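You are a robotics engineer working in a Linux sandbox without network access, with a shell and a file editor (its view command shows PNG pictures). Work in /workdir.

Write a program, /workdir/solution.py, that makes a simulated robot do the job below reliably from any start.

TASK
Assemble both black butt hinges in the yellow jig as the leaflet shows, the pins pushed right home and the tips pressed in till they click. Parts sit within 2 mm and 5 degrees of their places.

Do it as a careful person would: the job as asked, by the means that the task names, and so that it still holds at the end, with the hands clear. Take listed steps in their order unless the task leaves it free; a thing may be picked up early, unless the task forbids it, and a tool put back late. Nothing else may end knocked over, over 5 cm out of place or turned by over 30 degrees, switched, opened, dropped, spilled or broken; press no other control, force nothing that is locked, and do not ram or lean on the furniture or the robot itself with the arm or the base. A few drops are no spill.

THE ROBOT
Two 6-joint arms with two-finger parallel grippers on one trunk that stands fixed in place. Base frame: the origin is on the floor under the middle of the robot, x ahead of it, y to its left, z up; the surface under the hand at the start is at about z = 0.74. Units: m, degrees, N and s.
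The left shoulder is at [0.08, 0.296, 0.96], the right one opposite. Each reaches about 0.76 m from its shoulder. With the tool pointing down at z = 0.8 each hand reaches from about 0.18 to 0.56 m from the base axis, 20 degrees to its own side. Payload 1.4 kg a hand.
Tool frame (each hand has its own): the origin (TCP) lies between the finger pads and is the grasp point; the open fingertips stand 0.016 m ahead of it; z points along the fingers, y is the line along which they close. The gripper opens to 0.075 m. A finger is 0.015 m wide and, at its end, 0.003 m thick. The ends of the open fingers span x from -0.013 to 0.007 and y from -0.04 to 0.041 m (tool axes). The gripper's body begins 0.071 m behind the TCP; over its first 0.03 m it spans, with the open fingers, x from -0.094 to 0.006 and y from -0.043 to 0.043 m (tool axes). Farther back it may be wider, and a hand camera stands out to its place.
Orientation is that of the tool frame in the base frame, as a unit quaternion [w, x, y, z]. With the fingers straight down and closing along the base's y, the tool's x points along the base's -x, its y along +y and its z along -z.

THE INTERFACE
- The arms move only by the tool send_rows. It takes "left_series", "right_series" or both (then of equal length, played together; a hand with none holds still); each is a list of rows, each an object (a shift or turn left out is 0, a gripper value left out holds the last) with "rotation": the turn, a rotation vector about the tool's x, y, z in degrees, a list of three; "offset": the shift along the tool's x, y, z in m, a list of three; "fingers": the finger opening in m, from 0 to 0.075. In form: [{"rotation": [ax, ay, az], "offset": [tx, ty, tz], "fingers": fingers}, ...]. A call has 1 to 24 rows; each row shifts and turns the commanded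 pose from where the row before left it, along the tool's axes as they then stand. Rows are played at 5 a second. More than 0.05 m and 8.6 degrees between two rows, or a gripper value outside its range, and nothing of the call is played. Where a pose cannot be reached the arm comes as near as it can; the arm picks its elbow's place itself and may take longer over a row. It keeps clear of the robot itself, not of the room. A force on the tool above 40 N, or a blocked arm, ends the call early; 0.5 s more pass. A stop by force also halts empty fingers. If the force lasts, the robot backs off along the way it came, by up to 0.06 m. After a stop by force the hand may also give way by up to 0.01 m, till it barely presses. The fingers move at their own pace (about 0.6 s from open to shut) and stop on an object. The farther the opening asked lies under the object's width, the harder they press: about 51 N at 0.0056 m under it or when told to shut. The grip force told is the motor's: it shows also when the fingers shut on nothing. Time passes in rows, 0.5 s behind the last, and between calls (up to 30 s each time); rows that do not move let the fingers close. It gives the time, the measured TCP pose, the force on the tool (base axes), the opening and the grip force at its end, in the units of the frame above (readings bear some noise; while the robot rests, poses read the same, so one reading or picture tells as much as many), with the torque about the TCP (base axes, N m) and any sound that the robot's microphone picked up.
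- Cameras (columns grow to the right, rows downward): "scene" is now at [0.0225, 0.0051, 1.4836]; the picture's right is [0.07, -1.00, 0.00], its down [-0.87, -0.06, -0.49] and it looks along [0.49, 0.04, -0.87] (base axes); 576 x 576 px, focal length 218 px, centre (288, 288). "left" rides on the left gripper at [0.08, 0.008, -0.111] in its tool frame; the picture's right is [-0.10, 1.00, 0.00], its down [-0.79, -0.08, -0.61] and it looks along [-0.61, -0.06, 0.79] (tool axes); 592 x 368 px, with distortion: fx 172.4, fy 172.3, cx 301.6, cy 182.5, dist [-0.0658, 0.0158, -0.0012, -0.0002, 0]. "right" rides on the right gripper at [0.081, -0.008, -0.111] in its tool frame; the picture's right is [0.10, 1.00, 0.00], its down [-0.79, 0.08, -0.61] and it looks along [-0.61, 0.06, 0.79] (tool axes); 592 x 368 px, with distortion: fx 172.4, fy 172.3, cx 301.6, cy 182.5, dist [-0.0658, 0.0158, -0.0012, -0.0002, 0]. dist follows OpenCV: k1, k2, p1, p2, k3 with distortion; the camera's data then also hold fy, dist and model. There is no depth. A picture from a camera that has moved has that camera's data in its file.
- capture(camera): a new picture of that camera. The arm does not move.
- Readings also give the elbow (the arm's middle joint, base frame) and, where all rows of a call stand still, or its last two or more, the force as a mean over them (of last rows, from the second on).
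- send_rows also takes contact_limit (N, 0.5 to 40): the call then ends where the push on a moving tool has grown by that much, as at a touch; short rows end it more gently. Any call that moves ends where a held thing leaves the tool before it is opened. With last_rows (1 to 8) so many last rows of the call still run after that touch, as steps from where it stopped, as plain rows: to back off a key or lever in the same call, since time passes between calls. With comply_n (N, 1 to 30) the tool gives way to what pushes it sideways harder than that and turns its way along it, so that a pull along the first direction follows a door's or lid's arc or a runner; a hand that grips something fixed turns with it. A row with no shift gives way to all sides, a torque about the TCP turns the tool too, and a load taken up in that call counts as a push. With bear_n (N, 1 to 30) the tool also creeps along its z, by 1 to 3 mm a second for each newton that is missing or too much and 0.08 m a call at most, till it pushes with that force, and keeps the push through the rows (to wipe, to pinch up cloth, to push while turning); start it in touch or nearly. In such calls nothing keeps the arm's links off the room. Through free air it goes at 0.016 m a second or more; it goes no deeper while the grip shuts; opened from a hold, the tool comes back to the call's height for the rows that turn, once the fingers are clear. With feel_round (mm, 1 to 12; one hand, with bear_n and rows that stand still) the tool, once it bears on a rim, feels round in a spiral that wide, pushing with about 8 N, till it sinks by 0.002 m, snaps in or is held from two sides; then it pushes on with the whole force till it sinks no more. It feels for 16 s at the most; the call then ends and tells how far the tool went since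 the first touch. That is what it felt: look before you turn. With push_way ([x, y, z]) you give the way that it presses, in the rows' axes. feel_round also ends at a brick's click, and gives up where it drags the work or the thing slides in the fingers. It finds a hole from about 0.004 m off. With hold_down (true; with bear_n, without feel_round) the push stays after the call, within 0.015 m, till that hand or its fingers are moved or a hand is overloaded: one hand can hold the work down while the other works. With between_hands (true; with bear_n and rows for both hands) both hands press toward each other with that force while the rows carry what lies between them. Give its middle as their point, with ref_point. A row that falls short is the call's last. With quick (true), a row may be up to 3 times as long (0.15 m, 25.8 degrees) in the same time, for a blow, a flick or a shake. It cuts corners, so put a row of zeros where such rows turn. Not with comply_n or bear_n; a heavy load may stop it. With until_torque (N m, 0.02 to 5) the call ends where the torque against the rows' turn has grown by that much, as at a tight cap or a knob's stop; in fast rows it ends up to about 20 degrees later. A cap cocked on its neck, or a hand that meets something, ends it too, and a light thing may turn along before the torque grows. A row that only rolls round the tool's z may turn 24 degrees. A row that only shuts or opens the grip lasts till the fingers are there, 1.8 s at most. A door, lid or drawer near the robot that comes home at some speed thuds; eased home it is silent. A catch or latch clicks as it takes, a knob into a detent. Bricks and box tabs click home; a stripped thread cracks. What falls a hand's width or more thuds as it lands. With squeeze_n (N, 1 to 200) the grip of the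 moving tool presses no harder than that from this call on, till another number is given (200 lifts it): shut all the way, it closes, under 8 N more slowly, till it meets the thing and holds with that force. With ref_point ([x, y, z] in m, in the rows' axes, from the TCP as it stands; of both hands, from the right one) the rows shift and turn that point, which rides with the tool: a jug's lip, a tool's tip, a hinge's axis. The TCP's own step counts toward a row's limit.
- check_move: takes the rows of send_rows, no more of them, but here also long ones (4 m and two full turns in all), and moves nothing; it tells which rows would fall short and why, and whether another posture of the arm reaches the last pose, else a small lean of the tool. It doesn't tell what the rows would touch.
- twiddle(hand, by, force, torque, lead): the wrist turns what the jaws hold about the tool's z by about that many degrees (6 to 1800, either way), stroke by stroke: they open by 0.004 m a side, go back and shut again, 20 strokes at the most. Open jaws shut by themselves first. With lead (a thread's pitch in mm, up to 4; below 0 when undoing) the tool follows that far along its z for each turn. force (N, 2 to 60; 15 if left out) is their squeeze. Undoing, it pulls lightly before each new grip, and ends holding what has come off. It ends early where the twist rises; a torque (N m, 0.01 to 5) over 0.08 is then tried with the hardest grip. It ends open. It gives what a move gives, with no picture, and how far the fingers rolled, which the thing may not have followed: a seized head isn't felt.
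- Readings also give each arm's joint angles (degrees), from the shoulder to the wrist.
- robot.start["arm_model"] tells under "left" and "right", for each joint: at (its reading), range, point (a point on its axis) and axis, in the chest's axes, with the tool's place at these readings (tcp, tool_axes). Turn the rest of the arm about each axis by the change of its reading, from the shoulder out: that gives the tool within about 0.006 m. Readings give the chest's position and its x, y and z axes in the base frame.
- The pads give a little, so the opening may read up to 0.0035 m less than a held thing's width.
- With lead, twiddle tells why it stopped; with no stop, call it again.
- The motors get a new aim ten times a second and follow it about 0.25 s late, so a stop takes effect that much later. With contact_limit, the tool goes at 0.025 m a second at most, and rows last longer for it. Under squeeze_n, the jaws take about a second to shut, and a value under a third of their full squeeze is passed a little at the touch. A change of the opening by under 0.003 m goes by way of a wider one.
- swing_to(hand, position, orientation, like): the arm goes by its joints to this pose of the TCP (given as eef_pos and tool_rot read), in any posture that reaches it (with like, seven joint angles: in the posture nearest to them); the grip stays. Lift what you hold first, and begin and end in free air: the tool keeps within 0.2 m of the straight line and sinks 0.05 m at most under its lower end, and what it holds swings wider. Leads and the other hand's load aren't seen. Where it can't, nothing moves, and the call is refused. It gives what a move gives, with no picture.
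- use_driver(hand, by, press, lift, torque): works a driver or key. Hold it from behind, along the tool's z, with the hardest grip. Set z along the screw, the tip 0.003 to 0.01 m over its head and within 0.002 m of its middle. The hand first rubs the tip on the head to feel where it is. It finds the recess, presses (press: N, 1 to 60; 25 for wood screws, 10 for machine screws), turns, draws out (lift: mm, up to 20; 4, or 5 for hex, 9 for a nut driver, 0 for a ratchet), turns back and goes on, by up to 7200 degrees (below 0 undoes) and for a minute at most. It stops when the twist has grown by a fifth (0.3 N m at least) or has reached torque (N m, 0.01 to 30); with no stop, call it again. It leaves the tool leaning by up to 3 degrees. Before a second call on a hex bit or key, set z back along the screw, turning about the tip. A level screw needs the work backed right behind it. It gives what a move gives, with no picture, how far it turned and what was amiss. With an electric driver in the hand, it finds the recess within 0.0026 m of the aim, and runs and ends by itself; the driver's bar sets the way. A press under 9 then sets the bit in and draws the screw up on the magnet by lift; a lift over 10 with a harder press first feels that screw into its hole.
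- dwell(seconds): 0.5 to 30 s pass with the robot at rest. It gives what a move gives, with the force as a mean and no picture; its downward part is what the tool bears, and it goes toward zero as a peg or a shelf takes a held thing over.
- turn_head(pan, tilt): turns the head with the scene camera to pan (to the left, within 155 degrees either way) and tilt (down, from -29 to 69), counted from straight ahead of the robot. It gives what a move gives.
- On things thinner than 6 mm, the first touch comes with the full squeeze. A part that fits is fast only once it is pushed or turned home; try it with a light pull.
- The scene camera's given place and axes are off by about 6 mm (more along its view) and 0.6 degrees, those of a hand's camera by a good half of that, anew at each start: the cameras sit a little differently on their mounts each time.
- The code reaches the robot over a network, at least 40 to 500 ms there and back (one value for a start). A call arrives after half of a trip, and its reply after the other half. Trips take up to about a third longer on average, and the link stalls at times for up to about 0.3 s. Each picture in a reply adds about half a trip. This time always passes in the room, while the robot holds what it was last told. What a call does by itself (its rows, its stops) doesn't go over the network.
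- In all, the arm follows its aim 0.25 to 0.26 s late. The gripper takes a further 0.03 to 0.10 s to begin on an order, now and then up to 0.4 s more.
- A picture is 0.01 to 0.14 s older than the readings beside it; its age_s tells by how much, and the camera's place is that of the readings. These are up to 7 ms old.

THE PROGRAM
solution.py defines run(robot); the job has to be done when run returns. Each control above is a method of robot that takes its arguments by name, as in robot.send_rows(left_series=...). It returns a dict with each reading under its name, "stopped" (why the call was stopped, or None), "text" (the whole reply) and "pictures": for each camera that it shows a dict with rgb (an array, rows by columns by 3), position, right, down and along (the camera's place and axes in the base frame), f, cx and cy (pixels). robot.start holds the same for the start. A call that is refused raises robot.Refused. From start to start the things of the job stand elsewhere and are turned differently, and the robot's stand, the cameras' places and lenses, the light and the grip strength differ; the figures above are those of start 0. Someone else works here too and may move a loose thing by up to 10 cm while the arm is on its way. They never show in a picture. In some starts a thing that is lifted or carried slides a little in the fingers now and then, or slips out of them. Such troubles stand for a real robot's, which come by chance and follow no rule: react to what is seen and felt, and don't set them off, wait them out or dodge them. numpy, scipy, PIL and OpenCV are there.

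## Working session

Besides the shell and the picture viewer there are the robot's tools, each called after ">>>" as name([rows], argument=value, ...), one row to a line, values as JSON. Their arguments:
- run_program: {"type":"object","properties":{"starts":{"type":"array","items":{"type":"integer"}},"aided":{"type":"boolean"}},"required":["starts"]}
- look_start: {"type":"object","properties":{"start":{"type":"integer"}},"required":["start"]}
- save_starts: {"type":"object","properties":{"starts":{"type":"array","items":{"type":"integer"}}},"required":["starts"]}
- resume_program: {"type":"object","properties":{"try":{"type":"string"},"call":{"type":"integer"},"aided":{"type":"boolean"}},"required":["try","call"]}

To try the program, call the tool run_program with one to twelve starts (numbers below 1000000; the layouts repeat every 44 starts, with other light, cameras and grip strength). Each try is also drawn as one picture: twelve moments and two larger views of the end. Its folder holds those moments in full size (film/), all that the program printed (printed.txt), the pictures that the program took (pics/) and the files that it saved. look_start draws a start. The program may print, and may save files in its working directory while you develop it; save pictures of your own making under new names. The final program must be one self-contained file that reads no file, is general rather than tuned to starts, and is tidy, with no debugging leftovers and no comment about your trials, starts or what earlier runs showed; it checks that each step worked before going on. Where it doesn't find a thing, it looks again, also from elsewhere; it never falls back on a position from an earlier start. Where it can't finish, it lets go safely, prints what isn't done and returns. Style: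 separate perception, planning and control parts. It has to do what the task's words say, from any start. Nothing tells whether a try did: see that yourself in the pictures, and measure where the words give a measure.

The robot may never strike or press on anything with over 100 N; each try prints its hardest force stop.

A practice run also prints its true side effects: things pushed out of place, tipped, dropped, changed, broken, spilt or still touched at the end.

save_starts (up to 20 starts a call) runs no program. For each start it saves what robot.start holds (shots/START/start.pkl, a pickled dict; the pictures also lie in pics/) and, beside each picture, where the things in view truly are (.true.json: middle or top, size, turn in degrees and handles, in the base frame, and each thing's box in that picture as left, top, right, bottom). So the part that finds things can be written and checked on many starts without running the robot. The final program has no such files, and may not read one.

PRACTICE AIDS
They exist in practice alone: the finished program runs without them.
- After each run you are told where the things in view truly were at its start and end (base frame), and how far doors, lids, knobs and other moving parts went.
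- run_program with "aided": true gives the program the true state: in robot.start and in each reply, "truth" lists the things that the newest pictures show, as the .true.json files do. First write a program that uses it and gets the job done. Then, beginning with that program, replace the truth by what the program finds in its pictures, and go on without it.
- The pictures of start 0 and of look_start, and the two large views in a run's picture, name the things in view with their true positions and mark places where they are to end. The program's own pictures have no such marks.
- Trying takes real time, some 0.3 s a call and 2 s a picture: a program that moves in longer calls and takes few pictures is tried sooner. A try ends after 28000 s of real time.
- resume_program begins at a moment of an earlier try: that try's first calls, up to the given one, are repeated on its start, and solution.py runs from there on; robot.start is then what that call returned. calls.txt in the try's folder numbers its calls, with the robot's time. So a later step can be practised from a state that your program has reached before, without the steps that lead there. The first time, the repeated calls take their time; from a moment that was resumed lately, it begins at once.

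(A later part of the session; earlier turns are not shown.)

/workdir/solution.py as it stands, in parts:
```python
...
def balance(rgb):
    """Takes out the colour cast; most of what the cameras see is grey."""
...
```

```bash
cd /workdir; ls dev; sed -n 1,60p dev/build.py; cat dev/drop_tail.py; cat dev/show.py | head -60
```

```text
allfit.pkl
build.py
calls.py
drop_tail.py
final_a.py
final_b.py
fing.pkl
fingfit.py
fingfit2.py
fric.py
fric2.py
full.py
geo.py
grid.py
harness.py
heads.py
kin.py
lib.py
logm.py
mont.py
nt.sh
old
refit.py
relook.py
show.py
src_035
src_038
src_a
st.sh
stack.py
stats.py
sub.py
t_bias.py
t_check.py
t_ends.py
t_first.py
t_fix.py
t_fix2.py
t_fix3.py
t_gap.py
t_hand.py
t_heads.py
t_hold.py
t_hold2.py
t_holes.py
t_holes2.py
t_point.py
t_point2.py
t_point3.py
t_point4.py
t_point5.py
t_point6.py
t_re.py
t_reach.py
t_survey.py
t_survey2.py
t_view.py
x1.py
x10.py
x11.py
x12.py
x13.py
x14.py
x15.py
x16.py
x17.py
x2.py
x3.py
x4.py
x5.py
x6.py
x7.py
x8.py
x9.py
y1.py
y2.py
y3.py
y4.py
y5.py
y6.py
y7.py
y8.py
z1.py
z2.py
z3.py
# usage: build.py [experiment.py [run_dir checkpoint]] | final
import sys, base64, zlib; sys.path.insert(0,'/workdir/dev')
from lib import *
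s=source()
if sys.argv[1]!='final':
    s+=open('/workdir/dev/harness.py').read()
    if len(sys.argv)>2:
        blob=pickle.load(open(sys.argv[2]+'/log.pkl','rb'))['states'][sys.argv[3]]
        st=pickle.loads(blob)
        s+='\nimport base64, zlib\nBLOB=zlib.decompress(base64.b64decode(%r))\n'%base64.b64encode(zlib.compress(blob)).decode()
    s+='\n'+open(sys.argv[1]).read()
open('/workdir/solution.py','w').write(s); compile(s,'solution.py','exec'); print(len(s))

# ---- recovery experiment: lets a carried part go at a random place of its way, then fetches it again
CYCLES = globals().get('CYCLES', {PIN: 6, TIP: 6})
def truth_at(bench, robot, name, near):
    things = [t for t in robot.truth or [] if name in t['name']]
    jig = bench.fixtures[JIG].pose; true_jig = np.r_[np.round((jig[:2, 3] - (0.45, 0.03)) / 0.05) * 0.05 + (0.45, 0.03), TABLE_Z]
    return [fmt((t['centre'] - true_jig) * 1000, 0) for t in things]
def drop_on_way(bench, arm, goal, share):
    start = arm.tool; goal = raised(arm, goal); tw = twist_between(start, goal); n = max(int(np.linalg.norm(tw[:3]) / 0.025), 4)
    k = int(share * n); rows = []
    end = twisted(arm.reading_at(goal), arm.lead); tw = twist_between(arm.command, end)
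    for i in range(min(k + 2, n)):
        following = twisted(arm.command, tw / n); change, arm.command = inverse(arm.command) @ following, following
        rows.append({"offset": change[:3, 3].tolist(), "rotation": (rot_vector(change[:3, :3]) / DEG).tolist()})
    rows[min(k, len(rows) - 1)]['fingers'] = 0.02
    arm.call("send_rows", **{f"{arm.name}_series": rows})
_sightings = sightings; OTHER = []
def sightings(bench, arm, name):
    for part in _sightings(bench, arm, name):
        if not any(np.linalg.norm(part.at(o).centre() - part.centre()) < 0.012 for o in OTHER): yield part
def drops(robot):
    arms = [Arm(robot, name) for name in ("left", "right")]
    for arm in arms: get_ready(robot, arm)
    bench = find_bench(robot); hands = Hands(bench, *arms)
    rng = np.random.default_rng(int(abs(robot.start['right_eef_pos'][0] * 1e4) + abs(robot.start['left_force'][0] * 10) + SEED))
    for name, cycles in CYCLES.items():
        arm = _for_part(hands, name); hinge = bench.hinges[rng.integers(2)]
        seat = hinge.place @ pose((0, {PIN: -0.05, TIP: 0.05}.get(name, 0), 0)); home = None; OTHER.clear()
        for cycle in range(cycles + 1):
            checkpoint(bench, hands); say(f'=== {name} {cycle} c{robot.n}'); SUM.append('|' + {LEAF3: '3', LEAF2: '2'}.get(name, name[0]))
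            for attempt in range(5):
                try:
                    grip, arrival = fetch(bench, arm, name, seat); break
                except Trouble as trouble:
                    print(f'{name}: {trouble}'); free_hand(bench, arm); arm.error.distrust()
                    if 'can be taken' in str(trouble): break
            if not arm.held: SUM.append('FAIL'); break
            line = LOOKS[-1]['line']
            if home is None: home = arm.held.at(arm.tool @ arm.hold).pose; slot = bench.free_slot(arm.held, bench.taken_from); first = bench.taken_from; OTHER[:] = [b for b in bench.slots(name) if not np.allclose(b, slot)]
            else:
                jig = bench.fixtures[JIG].pose[:3, 3]; SUM.append(fmt((bench.taken_from - jig) * 1000, 0).replace(' ', ','))
                other = [b for b in bench.slots(name) if not np.allclose(b, slot)][0]
                if np.linalg.norm(arm.held.at(other).centre() - bench.taken_from) < 0.006: SUM.append('OTHER-FAIL'); free_hand(bench, arm); break
                if 'err[' in line:
                    e = np.array(line.split('err[')[1].split(']')[0].split(), float); tilt = int(line.split('tilt')[1].split()[0])
                    mine = np.degrees(np.arccos(arm.held.pose[2, 1] if name not in LEAVES else 0))
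                    if abs(e[2]) > 2.5 or name not in LEAVES and abs(abs(tilt - 90) - abs(mine - 90)) > 3: SUM.append(f'BADHOLD z{e[2]:.0f} t{tilt}/{mine:.0f}')
            try:
                rolls = [0] if name in LEAVES else np.arange(-40, 41, 8) * DEG
                back = easiest(arm.kinematics, [(r * r, slot @ pose(axes=rot(r * Y)) @ inverse(arm.hold)) for r in rolls]) @ arm.hold
                if cycle == cycles: put_down(bench, arm, back); break
                travel(arm, shifted(back, 0.03 * Z) @ inverse(arm.hold))
                short = {PIN: -0.055 * Y, TIP: 0.02 * Y}.get(name, 0 * Y)
                share = rng.uniform(*SHARES); SUM.append(f'@{share:.1f}')
                drop_on_way(bench, arm, shifted(arrival, short) @ inverse(arm.hold), share)
                arm.gap = 0
            except Trouble as trouble:
                print(f'{name}: {trouble}')
            free_hand(bench, arm)
SEED = globals().get('SEED', 1); SHARES = globals().get('SHARES', (0.0, 0.7))
@guarded
def _go(robot):
    drops(robot)
def run(robot):
    _go(robot); open('notes.txt', 'w').write('\n'.join(NOTES) + '\n'); _print(' '.join(s for s in SUM if s != 'stray' and not s.startswith('slid')).replace('no grip reaches the one at', 'nogrip'), f'calls={len(CALLS)}')
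# usage: show.py run_dir scale looks... [-c x0,y0,x1,y1] [-n]: overlays of fitted looks
import sys; sys.path.insert(0,'/workdir/dev')
from lib import *
globals().update({k:v for k,v in load_src(PARTS[:4]).items() if k[:2]!='__'})
a=sys.argv[1:]; crop=None; bare='-n' in a
if bare: a.remove('-n')
if '-c' in a: i=a.index('-c'); crop=tuple(map(int,a[i+1].split(','))); a=a[:i]+a[i+2:]
d=glob.glob(f'/workdir/runs/{a[0]}*')[0]
L=pickle.load(open(d+'/log.pkl','rb'))['looks']; ims=[]
for i in map(int,a[2:]):
    r=L[i]; p=Picture(r['shot']); tool=r.get('tool',r['tool0']); p.pose=tool@r['mount']
    scene=[body_of(*b) for b in r.get('scene',r['scene0'])]+[Body('hand',hand_shape(r['gap'],1.),tool)]
    outs=[Outline(p,body_of(*b),scene) for b in r.get('fitted',r['scene0'])]
    for o in outs: o.match(p,2)
    ims.append(label(overlay(p,[] if bare else outs,float(a[1]),crop or ((0,0,592,250) if bare else None)),f"L{i} {r['where']}"))
tile(ims)
```

```bash
cd /workdir; cat src/e_plan.py
```

```text
# ======================================================================================
# Planning: the arm's kinematics and its errors
# ======================================================================================

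FOLDED_ELBOW = 146 * DEG     # bent much more, the arm meets the robot's trunk


class Kinematics:
    """The six moving joints of one arm, from the robot's own arm model."""

    def __init__(self, start, side):
        model = start["arm_model"][side]
        self.moving = [i for i, (low, high) in enumerate(model["range"]) if high > low]
        chest = pose(start["chest position"], np.array(start["chest axes"]).T)
        self.home = np.radians(model["at"])[self.moving]
        self.limits = np.radians(model["range"])[self.moving]
        self.points = apply(chest, np.array(model["point"])[self.moving])
        self.axes = unit(np.array(model["axis"])[self.moving]) @ chest[:3, :3].T
        self.tool = chest @ pose(model["tcp"], Rotation.from_matrix(np.array(model["tool_axes"]).T).as_matrix())
        self.wrist = apply(inverse(self.tool), self.points[3])      # in the tool frame
        self.wrist_error = np.zeros(3)                              # how far it truly lies from where it is read

    def forward(self, angles):
        """The tool's pose, and its twist for each joint's turn."""
        turn, shift = np.eye(3), np.zeros(3)
        axes, points = np.empty((6, 3)), np.empty((6, 3))
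        for i in range(6):
            axes[i], points[i] = turn @ self.axes[i], turn @ self.points[i] + shift
            turn = turn @ rot(self.axes[i] * (angles[i] - self.home[i]))
            shift = points[i] - turn @ self.points[i]
        tool = pose(shift, turn) @ self.tool
        return tool, np.vstack([np.cross(axes, tool[:3, 3] - points).T, axes.T])

    def solve(self, goal, angles):
        """Joint angles for a pose, sought from the given ones; None where it is out of reach."""
        scale = np.array([1, 1, 1, 0.2, 0.2, 0.2])
        for _ in range(25):
            tool, jacobian = self.forward(angles)
            miss = np.r_[goal[:3, 3] - tool[:3, 3], cv2.Rodrigues(goal[:3, :3] @ tool[:3, :3].T)[0].ravel()] * scale
            if np.linalg.norm(miss) < 3e-5:
                return angles
            jacobian = jacobian * scale[:, None]
            step = np.linalg.solve(jacobian.T @ jacobian + 2e-5 * np.eye(6), jacobian.T @ miss)
            angles = np.clip(angles + step * min(1, 0.4 / np.abs(step).max()), *self.limits.T)
        return None

    def posture(self, goal):
        """The usual joint angles for a true pose; None where it is out of reach."""
        return self.solve(shifted(goal, -self.wrist_error), np.radians([0, 35, 80, 45, 90, 0]))

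    def strain(self, goal, spare=0):
        """Zero for a true pose in easy reach, one or more near a joint's end, infinite out of reach.

        With spare, the wrist's joints are to keep that many more degrees from their ends.
        """
        angles = self.posture(goal)
        if angles is None:
            return np.inf
        room = np.minimum(angles - self.limits[:, 0], self.limits[:, 1] - angles)
        room[2] = angles[2] - self.limits[2, 0]
        room[3:] -= spare * DEG
        lacking = np.r_[np.radians([16, 16, 65, 16, 16, 14]) - room, angles[2] - FOLDED_ELBOW]
        return float(np.sum(np.maximum(lacking / np.radians([8, 8, 14, 8, 8, 6, 4]), 0) ** 2))


class ArmError:
    """Learns from the pictures how the true tool pose differs from the reading (a Gaussian process).

    The difference is a sum of joint offsets, the joints' play, an error common to the whole
    table, and a rest that changes slowly with the posture.
    """

    OFFSETS = np.radians([1.2, 1.2, 1.2, 2.0, 2.0, 3.0])
    PLAY = np.radians([0.2, 0.1, 0.1, 0.15, 0.25, 0.3])
    COMMON = spread(np.array([7, 7, 2]), np.array([0.3, 0.3, 1.0])) ** 2
    REST = spread(3, 0.7) ** 2

    def __init__(self, kinematics):
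        self.kinematics, self.states, self.errors, self.noises = kinematics, [], [], []
        self.precision = np.zeros((0, 0))

    def state(self, angles, travel):
        return angles, travel, self.kinematics.forward(angles)[1]

    def kernel(self, a, b):
        joints = self.OFFSETS ** 2 + self.PLAY ** 2 * np.exp(-np.abs(a[1] - b[1]) / (0.5 * DEG))
        near = np.exp(-0.5 * np.sum((a[0] - b[0]) ** 2) / (25 * DEG) ** 2)
        return (a[2] * joints) @ b[2].T + self.COMMON + near * self.REST

    def learn(self, angles, travel, error, covariance):
        self.states.append(self.state(angles, travel))
        self.errors.append(error)
        self.weigh(self.noises + [covariance + spread(0.1, 0.05) ** 2])

    def distrust(self):
        """Takes all that was learnt so far as less sure."""
        if self.states:
            self.weigh([noise + self.REST for noise in self.noises])

    def weigh(self, noises):
        self.noises = noises
        self.precision = np.linalg.inv(np.block([[self.kernel(a, b) + (noise if a is b else 0) for b in self.states]
                                                 for a, noise in zip(self.states, noises)]))

    def predict(self, angles, travel):
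        """The expected error and its covariance."""
        here = self.state(angles, travel)
        if not self.states:
            return np.zeros(6), self.kernel(here, here)
        cross = np.hstack([self.kernel(here, state) for state in self.states])
        gain = cross @ self.precision
        return gain @ np.concatenate(self.errors), self.kernel(here, here) - gain @ cross.T


# ======================================================================================
# Planning: grips and viewpoints
# ======================================================================================

DOWN = np.diag([-1.0, 1.0, -1.0])
CAMERA = np.array([80, 0, -111]) * MM       # about where a hand's camera sits, in the tool frame
LEANS = np.arange(0, 51, 5) * DEG
SLANTS = np.arange(0, 41, 5) * DEG


def astride(side, lean, slant):
    """The tool's axes for fingers that close across a hinge's axis, with the camera outward.

    The fingers lean away from the robot, about that axis, and slant toward the robot's middle;
    both lengthen the reach.
    """
    return rot(-lean * Y) @ rot(-side * slant * X) @ rot(-side * np.pi / 2 * Z) @ DOWN


def grip_on(side, along, depth, lean, slant):
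    """The tool's pose in a part's axes: the pads meet the axis at y = along and reach depth beyond it."""
    axes = astride(side, 0, slant)
    pad = (FINGER_OUTLINE * [1, 0, 1] @ axes.T)[:, 1:]
    lowest = np.argmin(pad[:, 1])
    level = pad[lowest, 1] + depth
    ends = [np.interp(level, edge[:, 1], edge[:, 0]) for edge in (pad[lowest::-1], pad[lowest:])]
    return pose(axes=rot(-lean * Y)) @ pose((0, along - np.mean(ends), -level), axes)


def handles(name, side, stowing):
    """Where a part can be held, best first: the place along its axis, and the greatest depth.

    A pin or tip that is only to be stowed in its rack may also be held less deep, or by the shank.
    """
    if name in LEAVES:
        return [(side * k * KNUCKLE_PITCH, 5.5 * MM) for k in ((0, 2, -2) if name == LEAF3 else (1, -1))]
    if name == TIP:
        firm, slight = [(11.5, 9), (9.5, 4.5)], [(7, 2.5), (7, 0.5)]
    else:
        firm, slight = [(-8, 9), (-7.5, 4.5)], [(30, 6), (30, 3), (45, 3), (-7, 2.5), (60, 2.5), (-7, 0.5)]
    return np.array(firm + slight if stowing else firm) * MM


def grip_for(name, side, handle, lean, slant):
    """Leaves are held by a knuckle, as deep as the plate allows; pins and tips by the head."""
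    along, depth = handle
    if name in LEAVES:
        rise = np.sin(lean) * (1 if name == LEAF3 else -1)
        room = KNUCKLE_RADIUS - PLATE_THICKNESS + min(KNUCKLE_RADIUS * rise, (KNUCKLE_RADIUS + 2.8 * MM) * rise)
        depth = min(room / np.cos(lean), depth)
    return grip_on(side, along, depth, lean, slant)


STRADDLE = 22 * MM          # the fingers' opening on the way to and from a part
HAND_POINTS = np.concatenate([zoom(solid.corners.reshape(2, 2, 2, 3), (5, 3, 1, 1), order=1).reshape(-1, 3) for solid in
                              hand_shape(STRADDLE) + [box((55, 105), (-25, 25), (-135, -90), HIDDEN)]])


def has_room(tool, obstacles, play=0.0):
    """Whether the hand is clear of all; with play, also where it is that far off to any side, and a little low."""
    points = apply(tool, HAND_POINTS)
    if play:
        points = np.concatenate([points + (x, y, -1.2 * MM) for x, y in itertools.product((-play, play), repeat=2)])
    return points[:, 2].min() > TABLE_Z and all(body.distances(points).min() > -0.7 * MM for body in obstacles)


def resembles(a, b):
    return np.linalg.norm(twist_between(a, b) / np.repeat([10 * MM, 11 * DEG], 3)) < 1


def tipped(seat, angle):
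    """A two-knuckle leaf's pose with its outer edge on the seat and its knuckles raised."""
    edge = apply(seat, SHAPES[LEAF2][0].corners.min(axis=0))
    return shifted(turned_about(seat, edge, -angle * seat[:3, 1]), PLATE_THICKNESS * np.sin(angle) * seat[:3, 0])


def transfer_cost(name, slant, first, second):
    """How awkward it is to take a part with one lean and to bring it with another."""
    turn, cost = second - first, (first ** 2 + second ** 2) / (60 * DEG) ** 2
    if name == LEAF3:
        return np.inf if turn else cost + (slant / (45 * DEG)) ** 2 + ((first - 12 * DEG) / (28 * DEG)) ** 4
    if name == LEAF2:
        return np.inf if turn < 0 else (cost + (slant / (35 * DEG)) ** 2 + (max(first, 0) / (9 * DEG)) ** 4
                                        + (turn / (16 * DEG)) ** 2)
    return cost + ((slant - 28 * DEG) / (20 * DEG)) ** 2


def plan_transfer(kinematics, side, part, seat, obstacles, play, shunned, stowing):
    """The grip for taking a part, and the part's pose for bringing it to a seat; None where there is none.

    The taking pose is unlike the shunned ones; with play, it has room and reach to spare. A pin or tip may
    be turned about its axis on the way, and a two-knuckle leaf may arrive tipped, where the seat needs a
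    greater lean than the grip can have. For stowing a part in its holder, the camera may stand on either side.
    """
    def taking_strain(tool):
        if any(resembles(tool, other) for other in shunned) or not has_room(tool, obstacles, play):
            return np.inf
        if play:
            return sum(kinematics.strain(shifted(tool, height * Z), spare=10) for height in (0, 50 * MM))
        return kinematics.strain(tool)

    leans = np.arange(-16, 50, 4) * DEG
    for side in (side, -side) if stowing else (side,):
        for handle in handles(part.name, side, stowing):
            plans = []
            for slant in SLANTS if handle[1] > 4 * MM else SLANTS[:3]:
                grips = [grip_for(part.name, side, handle, lean, slant) for lean in leans]
                taking = [taking_strain(tool) for tool in part.pose @ grips]
                if min(taking) == np.inf:
                    continue
                bringing = [kinematics.strain(tool) for tool in seat @ grips]
                for first, second in itertools.product(range(len(leans)), repeat=2):
                    cost = taking[first] + bringing[second] + transfer_cost(part.name, slant, *leans[[first, second]])
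                    if cost < 12:
                        plans.append((cost, grips[first], leans[second] - leans[first]))
            for _, grip, turn in sorted(plans, key=lambda plan: plan[0]):
                arrival = tipped(seat, turn) if part.name == LEAF2 else seat @ pose(axes=rot(-turn * Y))
                if has_room(arrival @ grip, obstacles):
                    return grip, arrival
    return None


def easiest(kinematics, choices):
    """Of (cost, pose) pairs, the pose with the least cost and strain together."""
    cost, tool = min(((cost + kinematics.strain(tool), tool) for cost, tool in choices), key=lambda pair: pair[0],
                     default=(np.inf, None))
    if cost > 12:
        raise Trouble("a place is out of the arm's reach")
    return tool


def viewpoint(kinematics, side, point, distance, wide=False):
    """A tool pose from which the hand's camera looks down on a point, as steeply as the reach allows.

    The camera stands beside the hand, and sees the hinges end on; for a wide view it may also
    stand on the robot's side of the hand, and then sees far to the left and right.
    """
    bearing = rot(np.arctan2(*(point - kinematics.points[0])[1::-1]) * Z)
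    stances = [(1.8 * wide + (aside / (60 * DEG)) ** 2, astride(side, lean, 0), -side * np.tan(aside))
               for lean in np.arange(0, 66, 5) * DEG for aside in np.array([0, 15, 30, 42]) * DEG if aside <= lean]
    stances += [(0, rot(-lean * Y) @ DOWN, 0) for lean in LEANS if wide]
    choices = []
    for cost, axes, aside in stances:
        ray = bearing @ axes @ unit((-0.2, aside, 1))
        choices.append((cost + (np.arccos(-ray[2]) / (30 * DEG)) ** 2,
                        pose(point - distance * ray, bearing @ axes) @ pose(-CAMERA)))
    return easiest(kinematics, choices)


def plan_push(kinematics, side, seat):
    """The tool's pose with the fingers' slanted edges against a head that is home, and where they touch."""
    def against(lean, slant):
        upper, lower = FINGER_OUTLINE[:2] * [1, 0, 1] @ astride(side, 0, slant).T
        touch = lower + (upper - lower) * 5 * MM / (upper - lower)[2]
        return seat @ pose(axes=rot(-lean * Y)) @ pose(side * HEAD_LENGTH * Y - touch, astride(side, 0, slant))

    choices = [((lean / (45 * DEG)) ** 2 + ((slant - 32 * DEG) / (15 * DEG)) ** 2, against(lean, slant))
               for lean, slant in itertools.product(LEANS, SLANTS[3:])]
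    tool = easiest(kinematics, choices)
    return tool, apply(inverse(tool) @ seat, side * HEAD_LENGTH * Y)
```

```bash
cd /workdir; cat > /tmp/red.py <<'E'
import sys,glob,json,numpy as np,cv2
sys.path.insert(0,'/workdir')
import solution as S
from PIL import Image
def red(rgb):
    rgb=cv2.GaussianBlur(S.balance(rgb.astype(np.float32)),(0,0),0.6)
    return 1-(rgb[...,1]+8)/(rgb[...,0]+8)
fs=['runs/044_start1013/pics/227_left.png','runs/044_start1013/pics/232_left.png']
for s in range(1000,1012):
    f=sorted(glob.glob(f'runs/043_start{s}/pics/*_left.png'))[-1]; fs.append(f)
fs=fs[:12]
tiles=[]
for f in fs:
    rgb=np.array(Image.open(f).convert('RGB'))
    r=red(rgb)
    g=np.clip((r-0.05)/0.3*255,0,255).astype(np.uint8)
    t=np.vstack([rgb[0:180,170:470],np.dstack([g]*3)[0:180,170:470]])
    tiles.append(t)
W=np.vstack([np.hstack(tiles[i:i+6]) for i in (0,6)])
Image.fromarray(W).save('/tmp/red.png')
E
python3 /tmp/red.py
```

```text
(no output)
```

View /tmp/red.png

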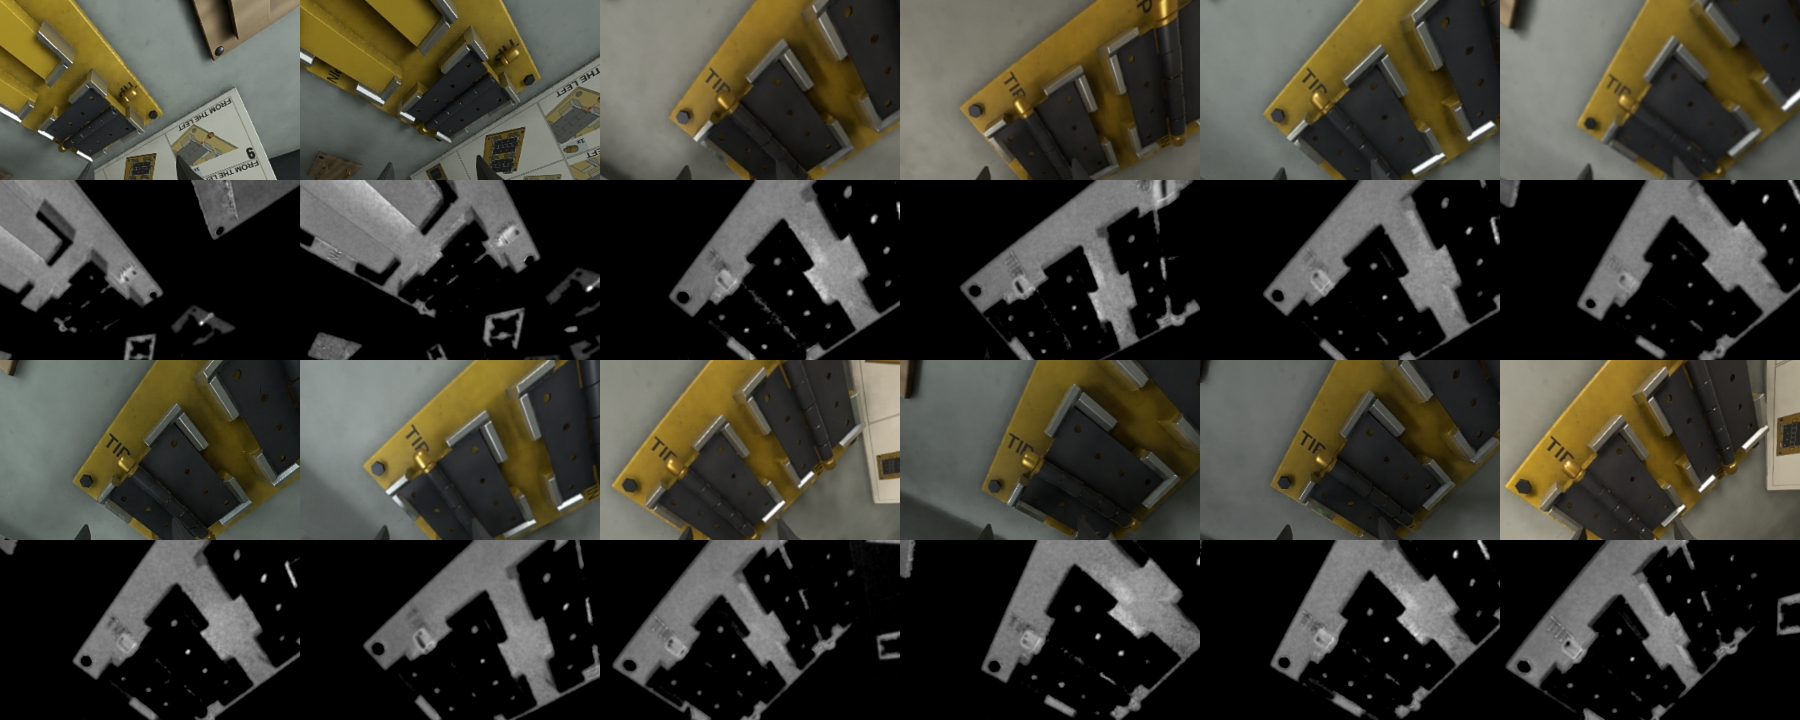

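```bash
cd /workdir; cat dev/harness.py; cat dev/lib.py; cat dev/t_survey2.py
```

```text
# ---------------------------------------------------------------- dev harness
import pickle, time, traceback
LOOKS, CALLS, NOTES, SUM = [], [], [], []
U = np.array([1000] * 3 + [1 / DEG] * 3)
np.set_printoptions(suppress=True, linewidth=200)
def heading(a):
    return np.arctan2(a[1, 0], a[0, 0])
def say(*a):
    print(*a)
def fmt(v, n=1):
    return '[' + ' '.join(f'{x:.{n}f}' for x in np.ravel(v)) + ']'
class Spy:
    def __init__(s, robot):
        s.r = robot; s.start = robot.start; s.Refused = robot.Refused; s.n = 0; s.shot = None; s.t = 0; s.truth = None
    def __getattr__(s, name):
        def f(**k):
            r = getattr(s.r, name)(**k); s.n += 1; s.t = r.get('t', s.t)
            if name == 'capture': s.shot = r['pictures'][k['camera']]; s.truth = r.get('truth')
            CALLS.append((s.n, name, k, {a: b for a, b in r.items() if a != 'pictures'}))
            if r.get('stopped'): print(f'   !! call {s.n} stopped: {r["stopped"]}')
            for key in r:
                if 'sound' in key or 'heard' in key: print(f'   ** call {s.n} {key}: {r[key]}')
            return r
        return f
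def truth_of(bench, robot, b):
    """true middle minus believed middle, both from the jig"""
    things = [t for t in robot.truth or [] if b.name in t['name']]
    if not things: return ''
    jig = bench.fixtures[JIG].pose; true_jig = np.r_[np.round((jig[:2, 3] - (0.45, 0.03)) / 0.05) * 0.05 + (0.45, 0.03), TABLE_Z]
    own = np.array({LEAF3: (19.6, 0, 0), LEAF2: (-14.6, 0, 0), PIN: (0, 38, 0), TIP: (0, 5, 0)}[b.name]) * MM
    mine = apply(inverse(jig) @ b.pose, own) + true_jig
    t = min(things, key=lambda t: np.linalg.norm(t['centre'] - mine))
    return f" TRUE{fmt((t['centre'] - true_jig) * 1000, 0)} err{fmt((mine - t['centre']) * 1000)} tilt{t['tilt']} z{t['foot_top_z']}"
_look = Bench.look
def look(self, arm, spot, unknowns=(), **k):
    unknowns = list(unknowns); tool0 = arm.tool; hold0 = arm.hold; t0 = time.process_time()
    cov = arm.error.predict(arm.angles, arm.travel)[1]
    before = [u.body.pose for u in unknowns]
    scene0 = [(b.name, b.pose) for b in self.scene()]
    rec = dict(arm=arm.name, tool0=tool0, cov=cov, mount=arm.mount, gap=arm.gap, reading=arm.reading, command=arm.command, angles=arm.angles, travel=arm.travel,
               scene0=scene0, held=arm.held and (arm.held.name, hold0), unknowns=[(u.body.name, u.mean, u.root, u.pivot) for u in unknowns],
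               where=[f.name for f in traceback.extract_stack(limit=3)[:2] if f.name != 'sight'][-1], nloose=len(self.loose), force=arm.force, spot=spot, firm=k.get('firm', False))
    LOOKS.append(rec)
    try:
        view = _look(self, arm, spot, unknowns, **k)
    finally:
        rec['shot'] = arm.robot.shot; rec['call'] = arm.robot.n
    rec['tool'] = view.carrier.body.pose; rec['scene'] = [(b.name, b.pose) for b in view.scene[:-1]]
    rec['fitted'] = [(b.name, b.pose) for b in view.outlines]; rec['post'] = view.covariance
    s = f'L{len(LOOKS)-1} c{arm.robot.n} {rec["where"]} {arm.name[0]} surprise{fmt(twist_between(tool0, rec["tool"]) * U)} sup ' + ' '.join(f'{view.support(b):.2f}/{o.weight.sum():.0f}' for b, o in view.outlines.items())
    for u, p in zip(unknowns, before): s += f' moved{fmt(twist_between(p, u.body.pose) * U)}'
    if arm.held:
        d = twist_between(rec['tool'] @ hold0, arm.held.pose) * U; s += f' slid{fmt(d)}'
        if np.linalg.norm(d[:3]) > 2 or np.abs(d[3:]).max() > 3: SUM.append(f'slid{np.linalg.norm(d[:3]):.0f}mm{np.linalg.norm(d[3:]):.0f}d@L{len(LOOKS)-1}')
    jig = self.fixtures[JIG].pose
    for b in [u.body for u in unknowns] + ([arm.held] if arm.held else []):
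        own = inverse(jig) @ b.pose
        if np.abs(own[:2, 3]).max() < 0.17:
            nest = NESTS[np.argmin(np.abs(NESTS[:, 0] - own[0, 3]))]
            s += f' injig{fmt(twist_between(pose(nest), own) * U)}'
    rec['truth'] = arm.robot.truth
    for b in ([arm.held] if arm.held else []) + [u.body for u in unknowns]:
        s += truth_of(self, arm.robot, b)
    rec['line'] = s; say(s + f' {time.process_time() - t0:.1f}s')
    return view
Bench.look = look
def state_of(bench, hands):
    arms = [hands.left, hands.right]
    return dict(fixtures={n: b.pose for n, b in bench.fixtures.items()}, loose=[(b.name, b.pose) for b in bench.loose], lost=bench.lost, taken=bench.taken_from,
                hinges=[({n: b.pose for n, b in h.parts.items()}, h.checked) for h in bench.hinges], busy=hands.busy and arms.index(hands.busy),
                arms=[dict(kin=a.kinematics.__dict__, err={k: v for k, v in a.error.__dict__.items() if k != 'kinematics'}, held=a.held and (a.held.name, a.held.pose),
                           rest={k: v for k, v in a.__dict__.items() if k not in ('robot', 'kinematics', 'error', 'held', 'reply')}) for a in arms])
STATES = {}
def checkpoint(bench, hands):
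    n = hands.left.robot.n; STATES[str(n)] = pickle.dumps(state_of(bench, hands))
def restore(robot, blob):
    st = pickle.loads(blob); bench = Bench({n: body_of(n, p) for n, p in st['fixtures'].items()})
    bench.loose = [body_of(*b) for b in st['loose']]; bench.lost = st['lost']; bench.taken_from = st.get('taken'); arms = []
    for h, (parts, checked) in zip(bench.hinges, st['hinges']): h.parts = {n: body_of(n, p) for n, p in parts.items()}; h.checked = checked
    for d in st['arms']:
        a = Arm.__new__(Arm); a.__dict__.update(d['rest']); a.robot = robot; a.__dict__.setdefault('lead', np.zeros(6))
        a.kinematics = Kinematics.__new__(Kinematics); a.kinematics.__dict__.update(d['kin'])
        a.error = ArmError(a.kinematics); a.error.__dict__.update(d['err']); a.held = d['held'] and body_of(*d['held']); arms.append(a)
    hands = Hands(bench, *arms); hands.busy = None if st['busy'] is None else arms[st['busy']]
    return bench, hands
def guarded(body):
    def run(robot):
        try:
            body(Spy(robot))
        except Exception:
            print(traceback.format_exc()[-1200:])
        finally:
            pickle.dump(dict(looks=LOOKS, calls=CALLS, states=STATES, notes=NOTES), open('log.pkl', 'wb'))
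    return run
import pickle, glob, os, sys, time, json
import numpy as np, cv2
PARTS=['a_base','b_shapes','c_vision','d_fit','e_plan','f_control','g_job']
def source(parts=None):
    return ''.join(open(f'/workdir/src/{p}.py').read() for p in (parts or PARTS) if os.path.exists(f'/workdir/src/{p}.py'))
def load_src(parts=None):
    src=source(parts); open('/tmp/_src.py','w').write(src)
    g={'__name__':'src'}; exec(compile(src,'/tmp/_src.py','exec'),g); return g
def overlay(pic,outs,sc=3,crop=None,found=True,rot=True):
    im=(255*(np.clip(pic.rgb,0,255)/255.)**0.75).astype(np.uint8)[:,:,::-1]
    outs=[o for o in outs if len(o.points)]
    pts=np.concatenate([o.pixels(pic) for o in outs]) if outs else np.zeros((0,2))
    if crop is None:
        if len(pts): crop=(max(int(pts[:,0].min())-10,0),max(int(pts[:,1].min())-10,0),int(pts[:,0].max())+10,int(pts[:,1].max())+10)
        else: crop=(0,0,im.shape[1],im.shape[0])
    x0,y0,x1,y1=crop
    im=cv2.resize(np.ascontiguousarray(im[y0:y1,x0:x1]),None,fx=sc,fy=sc,interpolation=cv2.INTER_CUBIC)
    for o in outs:
        px=o.pixels(pic)
        for i,p in enumerate(px):
            P=(p-[x0,y0]+0.5)*sc-0.5; a=o.across[i][::-1]*[1,-1]*sc*0.6
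            col=(0,255,255)
            if found and hasattr(o,'found'):
                m=abs(np.sum((o.found[i]-p)*o.across[i]))
                col=(0,0,255) if o.clear[i]<0.3 else ((0,255,0) if m<0.5 else ((255,255,0) if m<1 else (255,0,255)))
            cv2.line(im,tuple(((P-a)*16).astype(int)),tuple(((P+a)*16).astype(int)),col,1,cv2.LINE_AA,4)
    return np.ascontiguousarray(im[::-1,::-1]) if rot else im
def tile(ims,W=1500,out='/tmp/a.png'):
    rows=[];cur=[]
    for im in ims:
        if cur and sum(i.shape[1] for i in cur)+im.shape[1]>W: rows.append(cur);cur=[]
        cur.append(im[:,:W])
    rows.append(cur); R=[]
    for r in rows:
        h=max(i.shape[0] for i in r); c=np.zeros((h,W,3),np.uint8); x=0
        for i in r: c[:i.shape[0],x:x+i.shape[1]]=i; x+=i.shape[1]
        R.append(c)
    cv2.imwrite(out,np.vstack(R))
def label(im,t):
    cv2.putText(im,str(t),(3,14),0,0.45,(0,0,0),3); cv2.putText(im,str(t),(3,14),0,0.45,(0,255,255),1); return im
U=np.array([1000]*3+[180/np.pi]*3)
np.set_printoptions(suppress=True,linewidth=200)
import sys; sys.path.insert(0,'/workdir/dev')
from relook import *
L=looks(sys.argv[1]); i,j=int(sys.argv[2]),int(sys.argv[3]); name={'p':PIN,'t':TIP,'3':LEAF3,'2':LEAF2}[sys.argv[4]]
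names = LEAVES if name in LEAVES else (name,)
v,b,_=relook(L[i]); v2,_,_=relook(L[j]); spot=L[i]['spot']; paint=SHAPES[name][0].paint
ex=[body_of(k,s) for k in names for s in b.slots(k)]
S=PartSearch(v,paint); S2=PartSearch(v2,paint); c=S.candidates(names,spot,ex); ims=[]
for m,p in sorted(c,key=lambda x:-x[0])[:12]:
    before=p.pose; m2=S2.merit(p,0.6,1)
    print(p.name[:3],'*' if any(p is e for e in ex) else ' ',f'{m:.1f} {m2:.1f}',fmt(p.centre()*1000),f'{heading(p.pose)/DEG:.0f}')
for vv in (v,v2):
    outs=[Outline(vv.picture,p,vv.scene+[p]) for p in ex]
    for o in outs: o.match(vv.picture,2)
    ims.append(overlay(vv.picture,outs,5))
tile(ims)
```

```bash
cd /workdir; cat src/f_control.py; grep -h "left the tool" runs/0[34]*/printed.txt | sed 's/; the comm.*//' | awk -F: '{print $1}' | sed 's/.*hinge, //' | sort | uniq -c; ls -d runs/*/ | sed 's/runs\///; s/_.*//' | uniq -c | tail -12 | tr '\n' ' '
```

```text
# ======================================================================================
# Control: one arm
# ======================================================================================

OPEN = 0.075
JOINT_STIFFNESS = np.array([80, 80, 80, 10, 10, 10])      # N m per radian
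BEARING = 11                                              # N upward: more than the joints' friction shows


class Arm:
    """Moves are given in true poses; the arm turns them into commands for its soft joints."""

    def __init__(self, robot, name):
        self.robot, self.name, self.side = robot, name, 1 if name == "left" else -1
        self.kinematics = Kinematics(robot.start, name)
        self.error = ArmError(self.kinematics)
        self.angles, self.travel = self.kinematics.home, np.zeros(6)
        self.note(robot.start)
        self.command = self.reading
        self.lead = np.zeros(6)     # how far the command lies from the reading in free air
        self.mount = None           # the camera's pose in the tool frame
        self.held = None            # the part in the fingers
        self.hold = None            # its pose in the tool frame
        self.clicks = 0             # how many snaps were heard during this arm's moves

    def note(self, reply):
        w, x, y, z = reply[f"{self.name}_tool_rot"]
        self.reading = pose(reply[f"{self.name}_eef_pos"], Rotation.from_quat([x, y, z, w]).as_matrix())
        angles = np.radians(reply[f"{self.name}_joint angles"])[self.kinematics.moving]
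        self.travel = self.travel + np.abs(angles - self.angles)
        self.angles, self.reply = angles, reply
        self.gap = reply[f"{self.name}_finger_gap"]
        self.force = np.array(reply[f"{self.name}_force"])

    @property
    def tool(self):
        """The best guess of the true tool pose."""
        return twisted(self.reading, self.error.predict(self.angles, self.travel)[0])

    def learn(self, tool, covariance):
        """Takes in where a picture shows the tool to be."""
        self.error.learn(self.angles, self.travel, twist_between(self.reading, tool), covariance)
        self.kinematics.wrist_error = apply(tool - self.reading, self.kinematics.wrist)

    def reading_at(self, goal):
        """What the arm would read at a true pose."""
        reading, angles = twisted(goal, twist_between(self.tool, self.reading)), self.angles
        for _ in range(2):
            angles = self.kinematics.solve(reading, angles)
            if angles is None:
                raise OutOfReach(f"a pose is out of the {self.name} arm's reach")
            travel = self.travel + np.abs(angles - self.angles)
            reading = twisted(goal, -self.error.predict(angles, travel)[0])
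        return reading

    def call(self, control, **arguments):
        try:
            self.note(getattr(self.robot, control)(**arguments))
        except self.robot.Refused as refusal:
            self.command = twisted(self.reading, self.lead)
            raise Trouble(f"the {self.name} arm refused a move: {refusal}") from refusal
        self.clicks += any(sound in str(self.reply.get("heard")) for sound in ("snap", "click"))
        if stop := self.reply["stopped"]:
            self.command = self.reading
            raise (Blocked if "blocked" in stop else Trouble)(f"the {self.name} arm {stop}")
        if "out of reach" in self.reply["text"]:
            self.command = self.reading
            raise OutOfReach(f"the {self.name} arm fell short of a pose")

    def capture(self):
        return Picture(self.robot.capture(camera=self.name)["pictures"][self.name])

    def swing(self, goal):
        x, y, z, w = Rotation.from_matrix(goal[:3, :3]).as_quat().tolist()
        self.call("swing_to", hand=self.name, position=goal[:3, 3].tolist(), orientation=[w, x, y, z])
        self.command = goal

    def play(self, commands, step=25 * MM, fingers=None):
        """Leads the command along straight lines, by at most step a row; a long way ends slowly."""
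        rows = []
        for command in commands:
            twist = twist_between(self.command, command)
            count = int(max(np.linalg.norm(twist[:3]) / step, np.linalg.norm(twist[3:]) / (7 * DEG))) + 1
            ease = [0.55, 0.3, 0.15] if step > 10 * MM and count > 1 else [1]
            for share in [1] * (count - 1) + ease:
                following = twisted(self.command, twist * share / count)
                change, self.command = inverse(self.command) @ following, following
                rows.append({"offset": change[:3, 3].tolist(), "rotation": (rot_vector(change[:3, :3]) / DEG).tolist()})
        if fingers is not None:
            rows[0]["fingers"] = float(fingers)
        for first in range(0, len(rows), 24):
            self.call("send_rows", **{f"{self.name}_series": rows[first:first + 24]})

    def move(self, *goals, **options):
        """Goes through true poses."""
        self.play([twisted(self.reading_at(goal), self.lead) for goal in goals], **options)

    def settle(self, goal, within=1.0, tries=5, point=(0, 0, 0)):
        """Corrects the command till a point of the tool rests within so many mm of its true goal.

        Where the hand comes to bear on something, the push is taken back.
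        """
        for _ in range(tries):
            lead, tool = twist_between(self.reading, self.command), self.tool
            miss = twist_between(tool, goal)
            if self.force[2] > BEARING or np.linalg.norm((lead - self.lead)[:3]) > 32 * MM:
                self.play([twisted(self.reading, self.lead)], step=5 * MM)
                if np.linalg.norm(miss[:3]) > 2.5 * MM:
                    raise Trouble(f"something is in the {self.name} hand's way")
                return
            if (np.all(np.abs(apply(goal, point) - apply(tool, point)) < np.multiply(within, MM))
                    and np.abs(miss[3:]).max() < max(np.min(within), 0.8) * DEG):
                self.lead = (self.lead + lead) / 2
                return
            self.play([twisted(self.command, 0.7 * miss)], step=5 * MM)

    def reach(self, goal, within=1.0, tries=5, point=(0, 0, 0), **options):
        self.move(goal, **options)
        self.settle(goal, within, tries, point)

    def fingers(self, gap):
        self.play([self.command], fingers=gap)

    def short(self, goal, way):
        """How far the tool still has to go along a way."""
        return (goal[:3, 3] - self.tool[:3, 3]) @ way

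    def feed(self, goal, way, till, slack, steer):
        """Follows a line to till short of its goal; False where the tool falls behind by the slack."""
        lag = 0.0
        while (short := self.short(goal, way)) > till:
            stride = min(slack / 3, 3 * MM + short / 15, short - till + 1.5 * MM)
            aside = twist_between(self.tool, shifted(goal, -short * way))
            self.play([twisted(self.command, steer * aside + np.r_[stride * way, 0, 0, 0])], step=3 * MM)
            lag += stride - (short - self.short(goal, way))
            if lag > slack:
                return False
        return True

    def loaded(self, force, point):
        """The command at which the joints exert that much more force at a point of the tool."""
        tool, jacobian = self.kinematics.forward(self.angles)
        torques = jacobian.T @ np.r_[force, np.cross(tool[:3, :3] @ point, force)]
        angles = self.kinematics.solve(self.command, self.angles)
        if angles is None:
            raise Trouble(f"the {self.name} arm cannot push any harder there")
        before, after = (self.kinematics.forward(angles + share * torques / JOINT_STIFFNESS)[0] for share in (0, 1))
        return twisted(self.command, twist_between(before, after))

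    def press(self, goal, way, point, force, rock=0.0):
        """Raises the push step by step till a force or a click, and takes it back; False where it met nothing."""
        commands, met, clicks = [self.command], True, self.clicks
        try:
            while met and 3 * len(commands) <= force and self.clicks == clicks:
                commands.append(self.loaded(3 * way, point))
                self.play(commands[-1:], step=5 * MM)
                met = self.short(goal, way) > -(9 + 1.5 * len(commands)) * MM
            if met and rock and self.clicks == clicks:
                across = np.cross(way, Z)
                self.play([shifted(commands[-1], rock * side) for side in (-Z, Z, 2 * across, -2 * across, 0 * Z)],
                          step=3 * MM)
            self.play(commands[-2::-1], step=8 * MM)
        except Blocked:
            self.play(commands[:1], step=3 * MM)
        return met

    def sway(self, goal, way, across):
        """Slides what bears on an edge a little to either side; True once it has sunk past the edge."""
        start, short = self.command, self.short(goal, way)
        for side in np.array([1, -1]) * np.copysign(1, self.short(goal, across)):
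            for _ in range(14):
                if self.short(goal, side * across) < -5 * MM or self.short(goal, way) < short - 1.5 * MM:
                    break
                self.play([self.loaded(0.8 * side * across + 0.1 * way, np.zeros(3))], step=2 * MM)
        self.play([start], step=4 * MM)
        return self.short(goal, way) < short - 1.5 * MM
      3 pin
      3 three-knuckle leaf
      1 tip
      2 two-knuckle leaf
     12 028      12 029      12 035      12 036      12 037      12 038      12 039      12 040       1 041      12 042      12 043      12 044 
```

```bash
cd /workdir; cat dev/full.py; cat dev/relook.py; cat dev/sub.py; grep -n "drop_tail" -r dev/*.sh dev/*.py | head
```

```text
_run, _feed, _head_gap, _press, _sway, _plan, _survey, _point, _for_part = run, Arm.feed, head_gap, Arm.press, Arm.sway, plan_transfer, Bench.survey, with_point_seen, Hands.for_part
MAXT = 5
class Abort(Exception): pass
def feed(self, goal, way, till, slack, steer):
    n = self.robot.n; ok = _feed(self, goal, way, till, slack, steer)
    say(f'   feed {ok} c{n}-{self.robot.n} short {self.short(goal, way) / MM:.1f} till {till / MM:.1f} miss', fmt(twist_between(goal, self.tool) * U), 'F', fmt(self.force), 'lead', fmt(twist_between(self.reading, self.command) * U, 0))
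    if not ok and self.short(goal, way) > till + 2.5 * MM: SUM.append(f'{self.short(goal, way) / MM:.0f}!')
    return ok
def trace(self, n, goal):
    err = self.error.predict(self.angles, self.travel)[0]; out = []
    for c in CALLS[n:]:
        r = c[3]
        if f'{self.name}_eef_pos' in r:
            out.append(fmt((np.array(r[f'{self.name}_eef_pos']) + err[:3] - goal[:3, 3]) * 1000) + 'F' + fmt(r[f'{self.name}_force'], 0) + (str(r.get('heard') or '')))
            if r.get('heard'): SUM.append(f'{r["heard"]}{abs(r[self.name + "_force"][1]):.0f}')
    return ' '.join(out)
def press(self, goal, *a, **k):
    n = len(CALLS); ok = _press(self, goal, *a, **k); say('   press', ok, trace(self, n, goal)); SUM.append('P'); return ok
def sway(self, goal, *a, **k):
    n = len(CALLS); ok = _sway(self, goal, *a, **k); say('   sway', ok, trace(self, n, goal)); SUM.append('sway' + '-+'[int(ok)]); return ok
def head_gap(*a):
    g = _head_gap(*a); say(f'   gap {g / MM:.2f}'); SUM.append(f'g{g / MM:.1f}'); return g
_holes = hole_offsets
def hole_offsets(p, leaf):
    o = _holes(p, leaf); say('   holes', leaf.name[:3], ' '.join(fmt(x[:2] * 1000) if np.isfinite(x[0]) else '-' for x in o)); return o
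def with_point_seen(view, pin):
    p = _point(view, pin); d = (apply(p, PIN_LENGTH * Y) - apply(pin.pose, PIN_LENGTH * Y)) * 1000
    if d.any(): say('   point', fmt(d)); SUM.append(f'pt{d[2]:.0f}')
    return p
def plan_transfer(kin, sides, part, seat, obstacles, play, shunned, k):
    t0 = time.process_time(); plan = _plan(kin, sides, part, seat, obstacles, play, shunned, k)
    if not plan: say('   no plan', sides, play, k, f'{time.process_time() - t0:.1f}s'); return plan
    if play != 0.003 and 'stray' in SUM[-1:] and play: SUM.append(f'play{play * 1000:.0f}')
    grip, arrival = plan; z = grip[:3, 2]; z2 = (inverse(seat) @ arrival @ grip)[:3, 2]
    t = f'(s{np.arcsin(abs(z[1])) / DEG:.0f} l{np.arctan2(z[0], -z[2]) / DEG:.0f}>{np.arctan2(z2[0], -z2[2]) / DEG:.0f})'
    if k: SUM.append(f'stow{grip[1, 3] * 1000:.0f}')
    say('   plan', t, sides, 'grip', fmt(grip[:3, 3] * 1000), f'strain {kin.strain(part.pose @ grip):.1f} {kin.strain(arrival @ grip):.1f} {time.process_time() - t0:.1f}s'); return plan
def survey(self, arm, name, point):
    t0 = time.process_time(); parts = _survey(self, arm, name, point)
    for b in parts:
        say('   see', b.name, fmt(b.centre() * 1000), 'yaw', round(heading(b.pose) / DEG, 1), 'tilt', round(np.arccos(min(b.pose[2, 2], 1)) / DEG, 1), self.in_slot(b), truth_of(self, arm.robot, b), f'{time.process_time() - t0:.1f}s')
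        if not self.in_slot(b): SUM.append('stray')
    if not parts: SUM.append('none')
    return parts
def for_part(self, name):
    checkpoint(self.bench, self); say(f'=== {name} c{self.left.robot.n} t={self.left.robot.t}'); SUM.append('|' + {LEAF3: '3', LEAF2: '2'}.get(name, name[0]))
    if sum(s.startswith('<') for s in SUM) > MAXT or self.left.robot.n > 1300: raise Abort()
    return _for_part(self, name)
_print = print
def say(*a): NOTES.append(' '.join(map(str, a)))
def print(*a):
    say('>>', *a); t = ' '.join(map(str, a))
    if 'left the tool' in t: t = 'SLIP' if not t.startswith('   !!') else '   **'
    SUM.append('<' + t[-300:].split('leaf: ')[-1].split('pin: ')[-1].split('tip: ')[-1] + '>') if not t.startswith(('   **', '   !!')) else None
Arm.feed, Arm.press, Arm.sway, Bench.survey, Hands.for_part = feed, press, sway, survey, for_part
@guarded
def _go(robot):
    try:
        if 'BLOB' in globals(): finish(*restore(robot, BLOB))
        else: _run(robot)
    except Abort: SUM.append('ABORT')
def run(robot):
    _go(robot); open('notes.txt', 'w').write('\n'.join(NOTES) + '\n'); _print(' '.join(SUM), f'calls={len(CALLS)} t={CALLS[-1][3].get("t")}')
# replays logged looks with the present src
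import sys; sys.path.insert(0,'/workdir/dev')
from lib import *
G=load_src(); globals().update({k:v for k,v in G.items() if k[:2]!='__'})
class FakeErr:
    def __init__(s,cov): s.cov=cov
    def predict(s,*a): return np.zeros(6),s.cov
    def learn(s,*a): pass
class FakeArm:
    def __init__(s,r,tool=None):
        s.name=r['arm']; s.side=1 if s.name=='left' else -1; s.r=r; s.tool=r['tool0'] if tool is None else tool; s.error=FakeErr(r['cov']); s.angles=s.travel=None; s.reading=r['reading']; s.gap=r['gap']; s.mount=r['mount']
        s.held=r['held'] and body_of(r['held'][0],pose()); s.hold=r['held'] and r['held'][1]
    def capture(s): return Picture(s.r['shot'])
    def learn(s,*a): pass
def bench_of(r):
    bodies=[body_of(*b) for b in r['scene0']]
    b=Bench({x.name:x for x in bodies[:4]}); b.loose=bodies[4:]
    return b
def relook(r,tool=None,spot=None):
    b=bench_of(r); arm=FakeArm(r,tool); un=[]
    for n,mean,root,pivot in r['unknowns']:
        body=min((x for x in b.scene() if x.name==n),key=lambda x:np.linalg.norm(x.pose[:3,3]-mean[:3,3])); body.pose=mean; un.append(Unknown(body,root,pivot))
    return b.look(arm,r.get('spot',r['tool0'][:3,3]) if spot is None else spot,un,firm=r.get('firm',False)),b,arm
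def looks(run): return pickle.load(open(glob.glob(f'/workdir/runs/{run}*')[0]+'/log.pkl','rb'))['looks']
def fmt(v,n=1): return '['+' '.join(f'{x:.{n}f}' for x in np.ravel(v))+']'
def sub(path, old, new):
    path='/workdir/'+path; s=open(path).read(); assert s.count(old)==1,(path,old[:80],s.count(old)); open(path,'w').write(s.replace(old,new))
def replace_def(path, start, new, end=None):
    """replace from the line starting with `start` up to the next def/class/comment at the same or lower indent"""
    path='/workdir/'+path; L=open(path).read().split('\n')
    i=[k for k,l in enumerate(L) if l.startswith(start)]; assert len(i)==1,(start,i); i=i[0]
    ind=len(start)-len(start.lstrip()); j=i+1
    while j<len(L) and (not L[j].strip() or len(L[j])-len(L[j].lstrip())>ind): j+=1
    while not L[j-1].strip(): j-=1
    if not new.strip():
        while j<len(L) and not L[j].strip(): j+=1
        L[i:j]=[]
    else: L[i:j]=new.strip('\n').split('\n')
    open(path,'w').write('\n'.join(L))
```

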